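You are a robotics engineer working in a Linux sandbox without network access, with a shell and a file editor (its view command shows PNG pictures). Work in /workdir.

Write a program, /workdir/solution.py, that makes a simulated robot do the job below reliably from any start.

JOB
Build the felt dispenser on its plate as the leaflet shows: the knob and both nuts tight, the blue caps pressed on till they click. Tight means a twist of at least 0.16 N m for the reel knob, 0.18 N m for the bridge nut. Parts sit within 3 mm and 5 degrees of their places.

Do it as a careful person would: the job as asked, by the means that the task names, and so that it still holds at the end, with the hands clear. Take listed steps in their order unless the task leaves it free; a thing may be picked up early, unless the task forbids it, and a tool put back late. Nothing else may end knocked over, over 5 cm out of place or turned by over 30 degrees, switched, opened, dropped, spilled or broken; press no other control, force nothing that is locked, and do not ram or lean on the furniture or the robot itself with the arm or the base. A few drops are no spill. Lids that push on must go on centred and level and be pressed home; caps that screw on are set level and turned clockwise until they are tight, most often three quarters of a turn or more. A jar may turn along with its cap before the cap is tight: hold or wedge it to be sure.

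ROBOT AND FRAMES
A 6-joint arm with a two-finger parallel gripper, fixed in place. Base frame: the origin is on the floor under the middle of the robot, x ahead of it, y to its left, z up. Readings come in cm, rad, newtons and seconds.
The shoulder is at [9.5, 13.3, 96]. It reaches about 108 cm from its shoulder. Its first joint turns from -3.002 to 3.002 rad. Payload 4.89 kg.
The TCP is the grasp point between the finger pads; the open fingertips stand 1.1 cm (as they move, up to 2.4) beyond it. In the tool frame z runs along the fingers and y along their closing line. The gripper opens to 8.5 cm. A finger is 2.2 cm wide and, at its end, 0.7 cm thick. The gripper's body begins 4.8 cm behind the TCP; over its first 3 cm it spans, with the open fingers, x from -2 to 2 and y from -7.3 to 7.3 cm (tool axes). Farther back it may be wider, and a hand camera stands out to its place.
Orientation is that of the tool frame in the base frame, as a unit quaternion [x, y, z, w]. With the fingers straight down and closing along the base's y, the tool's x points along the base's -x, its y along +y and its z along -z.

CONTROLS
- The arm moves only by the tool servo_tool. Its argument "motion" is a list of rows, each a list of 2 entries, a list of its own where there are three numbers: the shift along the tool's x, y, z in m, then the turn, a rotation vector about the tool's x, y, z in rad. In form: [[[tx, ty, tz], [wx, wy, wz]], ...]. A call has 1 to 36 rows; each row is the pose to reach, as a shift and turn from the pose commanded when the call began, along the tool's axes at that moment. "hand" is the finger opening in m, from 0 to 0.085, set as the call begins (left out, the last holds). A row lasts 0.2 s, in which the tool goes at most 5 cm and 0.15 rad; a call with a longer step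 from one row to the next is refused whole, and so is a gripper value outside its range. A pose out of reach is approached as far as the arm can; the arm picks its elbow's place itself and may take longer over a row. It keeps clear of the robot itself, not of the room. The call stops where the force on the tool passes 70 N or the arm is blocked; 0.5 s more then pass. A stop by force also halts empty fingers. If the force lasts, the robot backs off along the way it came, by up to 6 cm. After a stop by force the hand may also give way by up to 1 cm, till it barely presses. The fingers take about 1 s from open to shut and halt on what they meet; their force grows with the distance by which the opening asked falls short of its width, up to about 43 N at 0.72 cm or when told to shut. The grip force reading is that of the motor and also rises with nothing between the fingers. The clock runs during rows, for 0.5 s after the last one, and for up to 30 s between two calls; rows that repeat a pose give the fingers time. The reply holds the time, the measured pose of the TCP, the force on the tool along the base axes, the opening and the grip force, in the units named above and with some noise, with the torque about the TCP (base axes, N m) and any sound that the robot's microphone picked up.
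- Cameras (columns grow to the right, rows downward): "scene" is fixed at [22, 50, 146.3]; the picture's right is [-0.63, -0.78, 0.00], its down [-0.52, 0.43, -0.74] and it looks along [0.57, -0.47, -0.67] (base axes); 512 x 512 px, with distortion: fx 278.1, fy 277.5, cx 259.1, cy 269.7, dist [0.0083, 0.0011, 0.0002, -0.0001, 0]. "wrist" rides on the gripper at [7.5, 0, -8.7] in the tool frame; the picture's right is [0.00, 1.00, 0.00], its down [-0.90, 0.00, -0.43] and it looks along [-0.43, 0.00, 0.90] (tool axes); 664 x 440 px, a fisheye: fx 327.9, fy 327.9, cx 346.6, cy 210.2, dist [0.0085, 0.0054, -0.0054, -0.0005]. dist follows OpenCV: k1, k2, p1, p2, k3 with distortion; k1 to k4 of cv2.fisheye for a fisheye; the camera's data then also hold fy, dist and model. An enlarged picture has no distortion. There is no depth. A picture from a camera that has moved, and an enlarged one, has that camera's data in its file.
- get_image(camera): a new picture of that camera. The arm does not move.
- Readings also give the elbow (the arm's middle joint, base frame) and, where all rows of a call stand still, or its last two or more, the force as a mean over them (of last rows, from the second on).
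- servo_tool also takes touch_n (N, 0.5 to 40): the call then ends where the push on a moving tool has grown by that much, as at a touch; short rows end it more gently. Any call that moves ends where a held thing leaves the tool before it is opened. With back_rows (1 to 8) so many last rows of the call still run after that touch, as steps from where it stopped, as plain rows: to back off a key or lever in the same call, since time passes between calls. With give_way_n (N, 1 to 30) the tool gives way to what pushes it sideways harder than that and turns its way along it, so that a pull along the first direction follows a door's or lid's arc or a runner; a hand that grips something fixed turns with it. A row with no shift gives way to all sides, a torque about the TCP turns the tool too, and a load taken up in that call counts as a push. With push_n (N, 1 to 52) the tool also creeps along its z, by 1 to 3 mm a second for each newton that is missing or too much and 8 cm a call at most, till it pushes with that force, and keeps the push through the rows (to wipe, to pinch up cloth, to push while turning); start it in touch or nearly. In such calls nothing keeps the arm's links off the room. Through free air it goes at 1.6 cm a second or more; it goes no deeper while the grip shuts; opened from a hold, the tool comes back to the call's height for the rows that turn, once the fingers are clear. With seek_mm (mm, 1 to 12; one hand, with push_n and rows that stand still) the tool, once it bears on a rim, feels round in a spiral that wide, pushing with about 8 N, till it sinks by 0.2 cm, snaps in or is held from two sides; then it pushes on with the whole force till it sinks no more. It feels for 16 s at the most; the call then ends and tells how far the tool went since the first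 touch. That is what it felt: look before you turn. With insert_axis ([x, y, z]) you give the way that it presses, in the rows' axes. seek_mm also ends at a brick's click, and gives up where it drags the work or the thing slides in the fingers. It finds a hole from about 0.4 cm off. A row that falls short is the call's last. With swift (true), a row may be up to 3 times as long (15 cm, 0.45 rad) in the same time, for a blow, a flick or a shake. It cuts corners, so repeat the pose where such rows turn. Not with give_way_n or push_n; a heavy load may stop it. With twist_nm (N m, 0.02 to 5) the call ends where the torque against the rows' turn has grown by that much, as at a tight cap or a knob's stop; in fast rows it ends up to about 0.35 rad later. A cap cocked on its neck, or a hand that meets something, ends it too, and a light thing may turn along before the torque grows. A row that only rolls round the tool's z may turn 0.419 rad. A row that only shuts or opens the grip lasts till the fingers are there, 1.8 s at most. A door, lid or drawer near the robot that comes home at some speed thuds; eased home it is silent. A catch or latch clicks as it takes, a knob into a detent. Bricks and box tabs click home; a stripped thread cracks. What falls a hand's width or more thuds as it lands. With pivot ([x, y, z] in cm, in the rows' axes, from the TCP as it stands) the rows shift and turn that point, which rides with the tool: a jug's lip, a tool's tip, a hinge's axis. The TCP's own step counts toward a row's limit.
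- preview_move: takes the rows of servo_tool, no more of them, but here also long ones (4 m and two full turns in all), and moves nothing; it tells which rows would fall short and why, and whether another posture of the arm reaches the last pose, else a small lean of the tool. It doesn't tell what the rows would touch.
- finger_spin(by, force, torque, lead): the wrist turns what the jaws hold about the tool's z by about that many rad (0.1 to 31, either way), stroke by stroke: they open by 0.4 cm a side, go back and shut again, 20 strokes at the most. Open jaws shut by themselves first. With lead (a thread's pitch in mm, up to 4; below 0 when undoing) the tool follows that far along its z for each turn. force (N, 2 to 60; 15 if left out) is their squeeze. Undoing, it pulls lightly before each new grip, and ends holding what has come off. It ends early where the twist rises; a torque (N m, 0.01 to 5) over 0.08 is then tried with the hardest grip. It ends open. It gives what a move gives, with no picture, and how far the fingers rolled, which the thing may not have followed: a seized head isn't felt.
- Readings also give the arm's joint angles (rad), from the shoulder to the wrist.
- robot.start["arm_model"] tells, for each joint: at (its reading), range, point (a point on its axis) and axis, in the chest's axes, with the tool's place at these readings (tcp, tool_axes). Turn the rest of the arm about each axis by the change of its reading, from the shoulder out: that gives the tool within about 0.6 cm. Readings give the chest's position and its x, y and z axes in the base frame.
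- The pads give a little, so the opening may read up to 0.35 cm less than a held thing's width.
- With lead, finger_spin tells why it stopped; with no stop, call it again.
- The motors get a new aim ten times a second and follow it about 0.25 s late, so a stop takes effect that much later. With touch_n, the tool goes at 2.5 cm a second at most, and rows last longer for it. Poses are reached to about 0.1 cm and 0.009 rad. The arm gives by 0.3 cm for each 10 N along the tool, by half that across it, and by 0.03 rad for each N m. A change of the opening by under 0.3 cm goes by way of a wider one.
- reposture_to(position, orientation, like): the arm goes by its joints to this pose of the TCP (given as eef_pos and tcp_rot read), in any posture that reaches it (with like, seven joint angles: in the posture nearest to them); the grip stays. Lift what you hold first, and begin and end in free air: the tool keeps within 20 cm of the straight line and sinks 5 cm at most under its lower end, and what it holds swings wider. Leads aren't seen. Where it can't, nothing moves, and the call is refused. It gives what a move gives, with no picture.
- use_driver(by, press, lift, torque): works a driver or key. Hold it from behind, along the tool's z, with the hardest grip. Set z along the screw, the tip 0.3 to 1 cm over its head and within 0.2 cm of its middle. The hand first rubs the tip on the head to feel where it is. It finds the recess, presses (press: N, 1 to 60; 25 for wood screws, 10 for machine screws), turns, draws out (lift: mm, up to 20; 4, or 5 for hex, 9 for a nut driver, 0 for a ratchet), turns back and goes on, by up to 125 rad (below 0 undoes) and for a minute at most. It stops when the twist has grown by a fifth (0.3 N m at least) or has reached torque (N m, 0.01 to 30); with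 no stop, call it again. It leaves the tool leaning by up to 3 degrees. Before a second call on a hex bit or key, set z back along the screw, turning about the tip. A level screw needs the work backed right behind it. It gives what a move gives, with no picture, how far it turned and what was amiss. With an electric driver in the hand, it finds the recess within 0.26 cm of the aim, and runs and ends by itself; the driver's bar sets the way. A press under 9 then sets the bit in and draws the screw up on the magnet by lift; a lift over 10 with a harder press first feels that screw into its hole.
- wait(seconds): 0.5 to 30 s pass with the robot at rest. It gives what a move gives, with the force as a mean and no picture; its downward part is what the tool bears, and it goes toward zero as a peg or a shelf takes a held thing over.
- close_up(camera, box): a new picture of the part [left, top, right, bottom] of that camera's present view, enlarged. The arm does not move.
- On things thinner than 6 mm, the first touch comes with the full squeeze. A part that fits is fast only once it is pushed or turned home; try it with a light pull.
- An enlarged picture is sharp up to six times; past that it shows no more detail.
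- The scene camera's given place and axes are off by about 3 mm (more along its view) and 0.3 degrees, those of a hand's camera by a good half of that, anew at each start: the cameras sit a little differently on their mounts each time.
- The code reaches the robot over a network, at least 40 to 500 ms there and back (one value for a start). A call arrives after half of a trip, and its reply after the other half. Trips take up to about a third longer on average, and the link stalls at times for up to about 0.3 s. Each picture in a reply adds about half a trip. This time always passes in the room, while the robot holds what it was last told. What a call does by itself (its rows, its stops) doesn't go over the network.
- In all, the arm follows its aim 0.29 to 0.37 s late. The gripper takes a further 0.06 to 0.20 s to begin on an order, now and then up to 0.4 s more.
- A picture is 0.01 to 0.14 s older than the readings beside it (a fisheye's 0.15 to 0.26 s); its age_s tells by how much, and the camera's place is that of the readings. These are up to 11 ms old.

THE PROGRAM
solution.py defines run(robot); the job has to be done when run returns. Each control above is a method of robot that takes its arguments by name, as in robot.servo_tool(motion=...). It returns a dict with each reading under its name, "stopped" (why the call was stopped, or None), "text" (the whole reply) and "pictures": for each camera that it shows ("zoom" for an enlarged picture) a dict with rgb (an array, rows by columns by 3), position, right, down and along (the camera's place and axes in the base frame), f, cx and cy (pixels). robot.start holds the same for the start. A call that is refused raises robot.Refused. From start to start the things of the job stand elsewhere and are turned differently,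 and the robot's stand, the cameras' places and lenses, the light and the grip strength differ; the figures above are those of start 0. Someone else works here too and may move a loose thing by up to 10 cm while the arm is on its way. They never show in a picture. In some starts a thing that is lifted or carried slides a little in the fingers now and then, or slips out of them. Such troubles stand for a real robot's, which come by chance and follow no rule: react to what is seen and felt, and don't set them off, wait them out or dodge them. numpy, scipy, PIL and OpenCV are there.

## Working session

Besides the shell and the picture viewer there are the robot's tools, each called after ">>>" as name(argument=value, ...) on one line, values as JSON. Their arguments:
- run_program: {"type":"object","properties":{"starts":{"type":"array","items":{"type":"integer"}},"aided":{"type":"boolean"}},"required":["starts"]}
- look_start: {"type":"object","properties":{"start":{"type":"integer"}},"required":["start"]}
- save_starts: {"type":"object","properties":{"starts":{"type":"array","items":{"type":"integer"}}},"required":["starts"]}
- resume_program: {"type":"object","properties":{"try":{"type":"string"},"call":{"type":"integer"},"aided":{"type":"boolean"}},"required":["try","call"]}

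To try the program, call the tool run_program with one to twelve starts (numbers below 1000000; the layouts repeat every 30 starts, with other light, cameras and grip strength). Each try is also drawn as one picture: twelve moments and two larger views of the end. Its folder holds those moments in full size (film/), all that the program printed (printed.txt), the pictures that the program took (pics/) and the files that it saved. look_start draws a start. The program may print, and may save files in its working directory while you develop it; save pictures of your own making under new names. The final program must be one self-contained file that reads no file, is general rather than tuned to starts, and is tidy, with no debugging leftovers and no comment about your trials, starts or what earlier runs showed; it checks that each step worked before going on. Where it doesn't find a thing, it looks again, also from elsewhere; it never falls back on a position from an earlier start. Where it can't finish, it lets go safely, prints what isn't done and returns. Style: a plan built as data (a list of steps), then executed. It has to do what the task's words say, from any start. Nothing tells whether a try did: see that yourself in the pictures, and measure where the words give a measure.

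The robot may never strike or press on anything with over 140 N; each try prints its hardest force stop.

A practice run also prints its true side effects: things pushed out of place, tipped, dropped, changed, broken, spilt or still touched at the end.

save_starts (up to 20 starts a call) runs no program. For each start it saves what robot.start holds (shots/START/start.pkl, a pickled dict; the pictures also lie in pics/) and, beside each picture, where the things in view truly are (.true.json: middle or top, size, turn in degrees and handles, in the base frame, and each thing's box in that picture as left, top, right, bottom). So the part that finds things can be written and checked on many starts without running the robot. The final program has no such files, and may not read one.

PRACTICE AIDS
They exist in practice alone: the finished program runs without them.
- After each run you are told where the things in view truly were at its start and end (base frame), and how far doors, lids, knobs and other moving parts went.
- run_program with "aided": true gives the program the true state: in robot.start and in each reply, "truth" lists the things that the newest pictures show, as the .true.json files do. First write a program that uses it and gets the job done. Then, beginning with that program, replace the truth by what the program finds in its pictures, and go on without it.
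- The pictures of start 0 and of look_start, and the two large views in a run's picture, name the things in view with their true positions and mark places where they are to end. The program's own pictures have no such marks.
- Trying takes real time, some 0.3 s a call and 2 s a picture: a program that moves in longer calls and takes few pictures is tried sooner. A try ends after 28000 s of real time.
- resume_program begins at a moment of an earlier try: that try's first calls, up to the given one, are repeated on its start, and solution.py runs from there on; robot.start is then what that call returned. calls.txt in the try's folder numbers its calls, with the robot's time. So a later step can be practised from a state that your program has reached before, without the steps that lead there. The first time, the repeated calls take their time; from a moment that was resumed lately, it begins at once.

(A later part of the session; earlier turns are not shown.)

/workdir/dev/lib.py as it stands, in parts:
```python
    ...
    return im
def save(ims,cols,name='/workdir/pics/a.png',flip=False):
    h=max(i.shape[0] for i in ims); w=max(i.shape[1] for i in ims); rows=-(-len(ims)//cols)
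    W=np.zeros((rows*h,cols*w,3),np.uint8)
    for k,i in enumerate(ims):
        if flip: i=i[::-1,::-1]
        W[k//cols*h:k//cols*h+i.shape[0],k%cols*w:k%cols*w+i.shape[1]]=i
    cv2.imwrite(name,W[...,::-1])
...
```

```bash
cd /workdir; python3 dev/rep.py 024 170 | head -120; echo; grep -h "spin" runs/024_*/dbg.txt | grep -i -E "stop|torque|N m" | sed 's/.*\] //' | cut -c1-200 | sed 's/^[0-9.]* //' | sed 's/fingers rolled.*//' | sort | uniq -c | sort -rn | head -20; grep -l -i "crack" runs/024_*/dbg.txt
```

```text
== 024_start100
   [78 138s] felt reel | grip  felt reel [-31.8  20.2] 0.3 [5.8  1.22 0.24 0.   0.   1.2  0.  ]
   [84 149s] felt reel | aside  [-22.9   7.8  -1.9] 0.25 tilt 0.00
   [188 494s] spacer | near  [ 0.03 -0.  ] 0.63
   [210 535s] bridge bar | down  [0.05 0.02 0.65] [ 0.7 -0.1 -1. ] True
   [211 535s] bridge bar | held  [-0.01 -0.   -0.05] [ 0.  -2.   0.4] 1.0 2.39
   [212 553s] bridge bar | seek  [-0.08 -0.01 -0.07] [ 0.3 -4.3  8.2]  | the tool went since the first touch: [-0.17, -0.07, -0.06]
== 024_start101
   [30 47s]  | loose  16
   [72 136s] reel flange | missed  [ 0.01  0.   -0.  ]
   [152 441s] pinch roller | lost  knurled roller
   [159 453s] pinch roller | examined  knurled roller [ -2.6 -13.7  -1.5] 1.15 -> [ -2.6 -13.6  -1.5] tilt 0.00 0.97
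   [187 506s] spacer | grip  spacer [ 9.6 -9.5] 0.43 [1.8 0.  0.  0.  0.8 1.2 0. ]
   [199 529s] spacer | check  [-0.01 -0.    0.02] 0.0 0.55
   [210 550s] bridge bar | down  [-0.02  0.09  1.15] [0.9 0.5 0.3] True
   [211 554s] bridge bar | seek  [ 0.04  0.08 -0.11] [-0.2  1.1  0.9] stopped in row 10: it sank and bears again, or is held from two sides; the commanded pose is now the measured one | the tool went si
== 024_start102
   [48 100s] pawl | near  [-0.17 -0.04] 0.05
   [195 569s] bridge bar | held  [-0.01  0.02  0.02] [-1.5 -0.1 -0.2] 0.99 2.4
   [198 575s] bridge bar | down  [ 0.08 -0.03  1.13] [-1.   0.2  0.6] True
   [199 583s] bridge bar | seek  [-0.07 -0.12 -0.15] [-0.6  2.2 -0.9] stopped in row 10: it sank and bears again, or is held from two sides; the commanded pose is now the measured one | the tool went si
== 024_start103
   [111 197s] reel knob | grip  reel knob [-28.6  29.8] 0.29 [3.3  5.32 0.24 0.   0.   1.2  0.  ]
   [116 206s] reel knob | aside  [-29.1  16.9  -1.5] 0.24 tilt 0.00
   [172 469s] spacer | near  [-0.03 -0.  ] 0.58
== 024_start104
   [37 71s] ratchet wheel | missed  [-0.01 -0.01  0.02]
   [246 995s] bridge nut | spin  [-0.09  0.04  0.14] 3.89 it turns too hard, or the strokes slip, at about 0.23 N m | fingers rolled: 8.727 | strokes: 7
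== 024_start105
   [30 49s]  | loose  18
   [88 171s] felt reel | down  [-0.   -0.14  2.23] [-0.6 -1.  -0.3] True
   [89 177s] felt reel | seek  [-0.07  0.04 -0.06] [-1.2  0.2  0. ] stopped in row 10: it sank and bears again, or is held from two sides; the commanded pose is now the measured one | the tool went si
   [94 184s] reel flange | grip  reel flange [-33.8  26.7] 0.3 [2.4  0.35 0.24 0.   0.   1.2  0.  ]
   [100 195s] reel flange | aside  [-32.3  13.4  -1.7] 0.25 tilt 0.00
   [175 489s] spacer | near  [ 0.02 -0.  ] 0.64
   [212 567s] bridge bar | down  [0.05 0.05 1.11] [-0.3  0.2 -0.6] True
   [213 584s] bridge bar | seek  [-0.16 -0.01 -0.21] [ 0.5 -0.9  0.1] stopped in row 10: it sank and bears again, or is held from two sides; the commanded pose is now the measured one | the tool went si
   [218 592s] bridge nut | grip  bridge nut [ 6.6 10.7] 0.02 [ 2.6   5.93 -0.12  0.5   0.4   1.2   0.  ]
   [222 605s] bridge nut | aside  [ 7.6 16.7 -2. ] -0.12 tilt 0.00
   [253 817s] bridge nut | grip  bridge nut [  7.2 -10.7] 0.18 [2.6  0.   0.12 0.   0.4  1.2  0.  ]
   [259 828s] bridge nut | aside  [22.4 -6.8 -2. ] 0.12 tilt 0.00
   [303 1124s] guide roller | grip  guide roller [  0.3 -10.6] 0.44 [ 3.    6.11  0.   -0.5   0.    1.2   0.  ]
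== 024_start106
   [50 87s] pawl | near  [-0.03 -0.02] 0.0
   [80 146s] felt reel | grip  felt reel [-38.2  21. ] 0.35 [5.8  0.44 0.12 0.   0.   1.2  0.  ]
   [87 158s] felt reel | aside  [-35.2  12.6  -1.9] 0.12 tilt 0.01
   [100 182s] felt reel | ~  {} stopped in row 12: the held thing left the tool; the commanded pose is now the measured one
   [100 182s] felt reel | LOST  at [-19.2   5.1   9.7] 0.01 stopped in row 12: the held thing left the tool; the commanded pose is now the measured one
   [102 184s] felt reel | check  [ 0.04  0.03 -0.17] 0.0 0.19
   [104 188s] felt reel | check  [ 0.04  0.03 -0.17] 0.0 0.19
   [106 193s] felt reel | check  [0.01 0.06 0.18] 0.0 0.2
   [112 205s] felt reel | examined  felt reel [-29.2   9.5  -1.9] 1.22 -> [-29.2   9.5  -1.9] tilt 0.00 0.93
   [116 213s] felt reel | ends  0.67 0.48
   [202 525s] spacer | near  [-0.   -0.01] 0.63
   [249 612s] bridge nut | ~  {} stopped in row 8: the held thing left the tool; the commanded pose is now the measured one
   [249 612s] bridge nut | LOST  at [30.   7.9  6.8] 0.01 stopped in row 8: the held thing left the tool; the commanded pose is now the measured one
   [251 615s] bridge nut | check  [-0.04 -0.1   0.44] -0.0 0.2
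   [253 619s] bridge nut | check  [-0.04 -0.1   0.44] -0.0 0.2
   [255 624s] bridge nut | check  [-0.04 -0.1   0.44] -0.0 0.2
   [261 636s] bridge nut | examined  bridge nut [37.7  3.6 -2. ] 0.85 -> [37.7  3.7 -1.7] tilt 1.58 0.75
   [265 647s] bridge nut | examined  bridge nut [37.7  3.7 -1.7] 2.0 -> [37.7  3.7 -1.7] tilt 1.58 0.73
   [265 647s] bridge nut | grip  bridge nut [37.7  3.7] 0.59 [2.6  6.26 0.6  0.   0.   1.2  1.  ] TILT 1.6
   [267 651s] bridge nut | near  [ 0.1  -0.01] 0.6
   [270 657s] bridge nut | aside  [36.5  4.1 -2. ] -0.97 tilt 0.01
   [377 1164s] axle cap | held  [-0.02 -0.01 -0.28] [ 0.2  0.1 -0. ] 0.99 1.74
== 024_start107
   [34 55s] ratchet wheel | near  [ 0.1  -0.15] 0.0
   [46 75s] ratchet wheel | down  [0.05 0.2  7.15] [ 0.1 -0.1  1.3] True
   [47 82s] ratchet wheel | seek  [ 0.07 -0.02 -0.02] [-0.6  0.1  1.1] stopped in row 10: it sank and bears again, or is held from two sides; the commanded pose is now the measured one | the tool went si
   [190 496s] spacer | held  [ 0.04  0.03 -0.  ] [-0.2  0.2  0. ] 0.69 1.79
== 024_start108
   [30 41s]  | loose  19
   [207 505s] bridge nut | grip  bridge nut [-1.  11.4] -0.02 [ 2.6   0.   -0.12  0.5   0.    1.2   0.  ]
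   [213 520s] bridge nut | aside  [-6.3 14.9 -2. ] -0.13 tilt 0.00
== 024_start109
   [52 90s] pawl | near  [-0.06  0.1 ] 0.0
   [83 149s] reel flange | down  [0.06 0.12 5.18] [-0.8 -0.1  0. ] True
   [84 154s] reel flange | seek  [-0.05  0.02  0.  ] [0.  0.8 0.5] stopped in row 10: it sank and bears again, or is held from two sides; the commanded pose is now the measured one | the tool went since
   [145 415s] pinch roller | grip  pinch roller [  8.1 -11.1] 0.44 [ 3.    5.93  0.   -0.5   0.    1.2   0.  ]
   [220 544s] bridge bar | down  [-0.04 -0.07  1.16] [0.  0.9 1.2] True
   [221 548s] bridge bar | seek  [ 0.08 -0.02 -0.06] [ 0.6  0.9 -0.1] stopped in row 10: it sank and bears again, or is held from two sides; the commanded pose is now the measured one | the tool went si
   [327 1042s] axle cap | held  [ 0.01 -0.02  0.31] [-0.1 -0.1  0. ] 0.97 1.76
== 024_start110
   [161 470s] spacer | near  [ 0.01 -0.03] 0.63
   [200 548s] bridge bar | down  [ 0.1  -0.06  1.17] [-1.3  0.   1.9] True
   [201 554s] bridge bar | seek  [-0.06  0.03 -0.06] [-0.3 -0.7  0.9] stopped in row 10: it sank and bears again, or is held from two sides; the commanded pose is now the measured one | the tool went si
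== 024_start111
   [186 538s] bridge bar | grip  bridge bar [31.5 24.6] 0.3 [ 2.4   5.56  0.12 -1.5   0.    1.2   0.  ]
   [193 551s] bridge bar | aside  [38.3  7.6 -2.4] 0.12 tilt 0.01
   [208 583s] bridge bar | down  [0.1  0.   0.77] [ 2.4 -0.4 -1.4] True
   [209 583s] bridge bar | held  [ 0.06 -0.01 -0.04] [ 0.2  4.5 -0.3] 0.96 2.41
   [210 592s] bridge bar | seek  [-0.17  0.01 -0.07] [-0.1  1.   1.2] stopped in row 10: it sank and bears again, or is held from two sides; the commanded pose is now the measured one | the tool went si

     35 the twist at the wrist rose to the torque asked for | 
      1 it turns too hard, or the strokes slip, at about 0.23 N m | 
```

View /workdir/runs/024_start106/film.png

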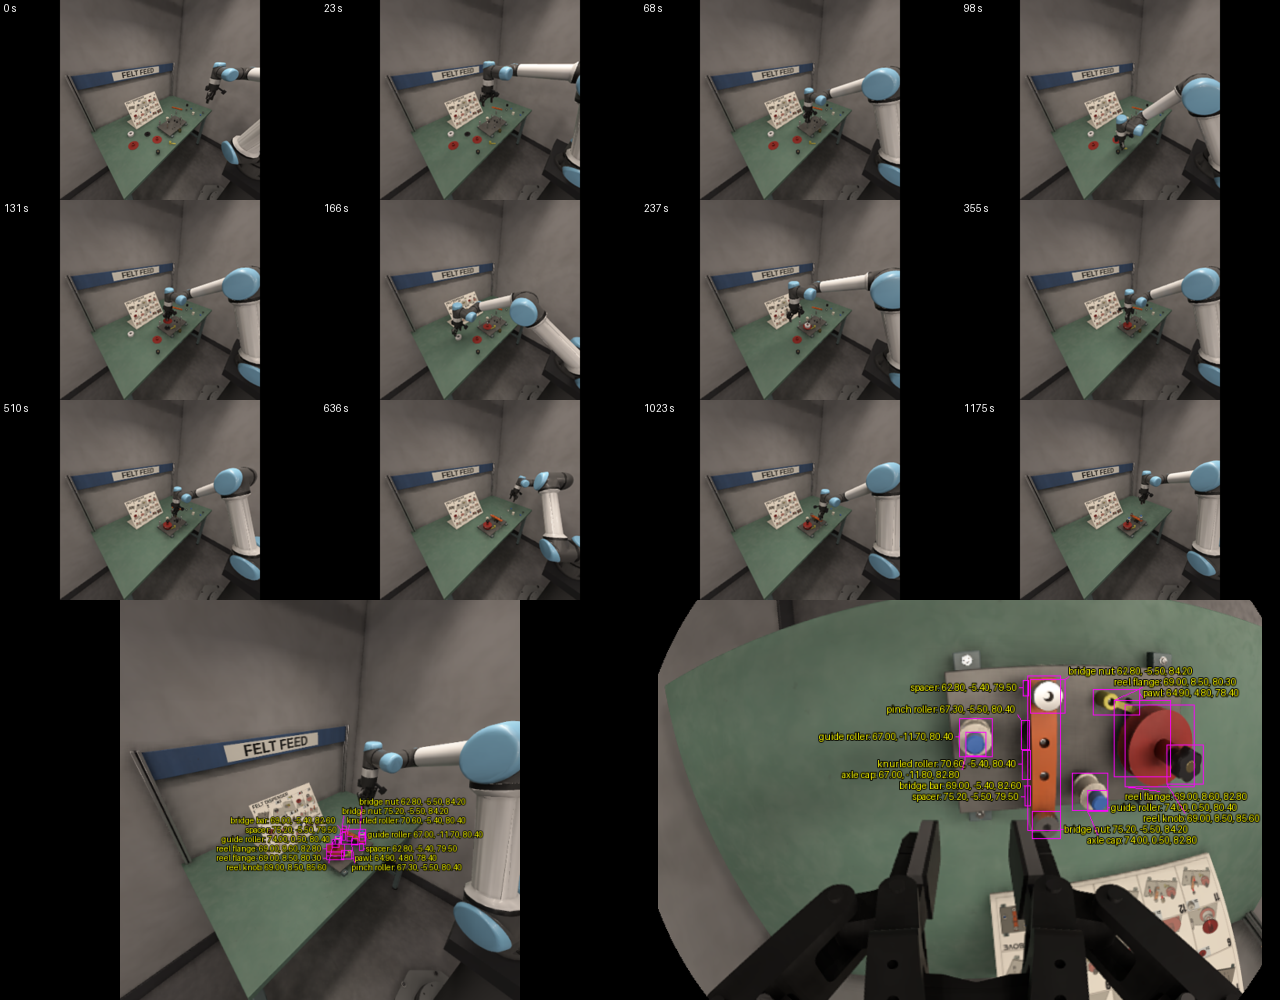

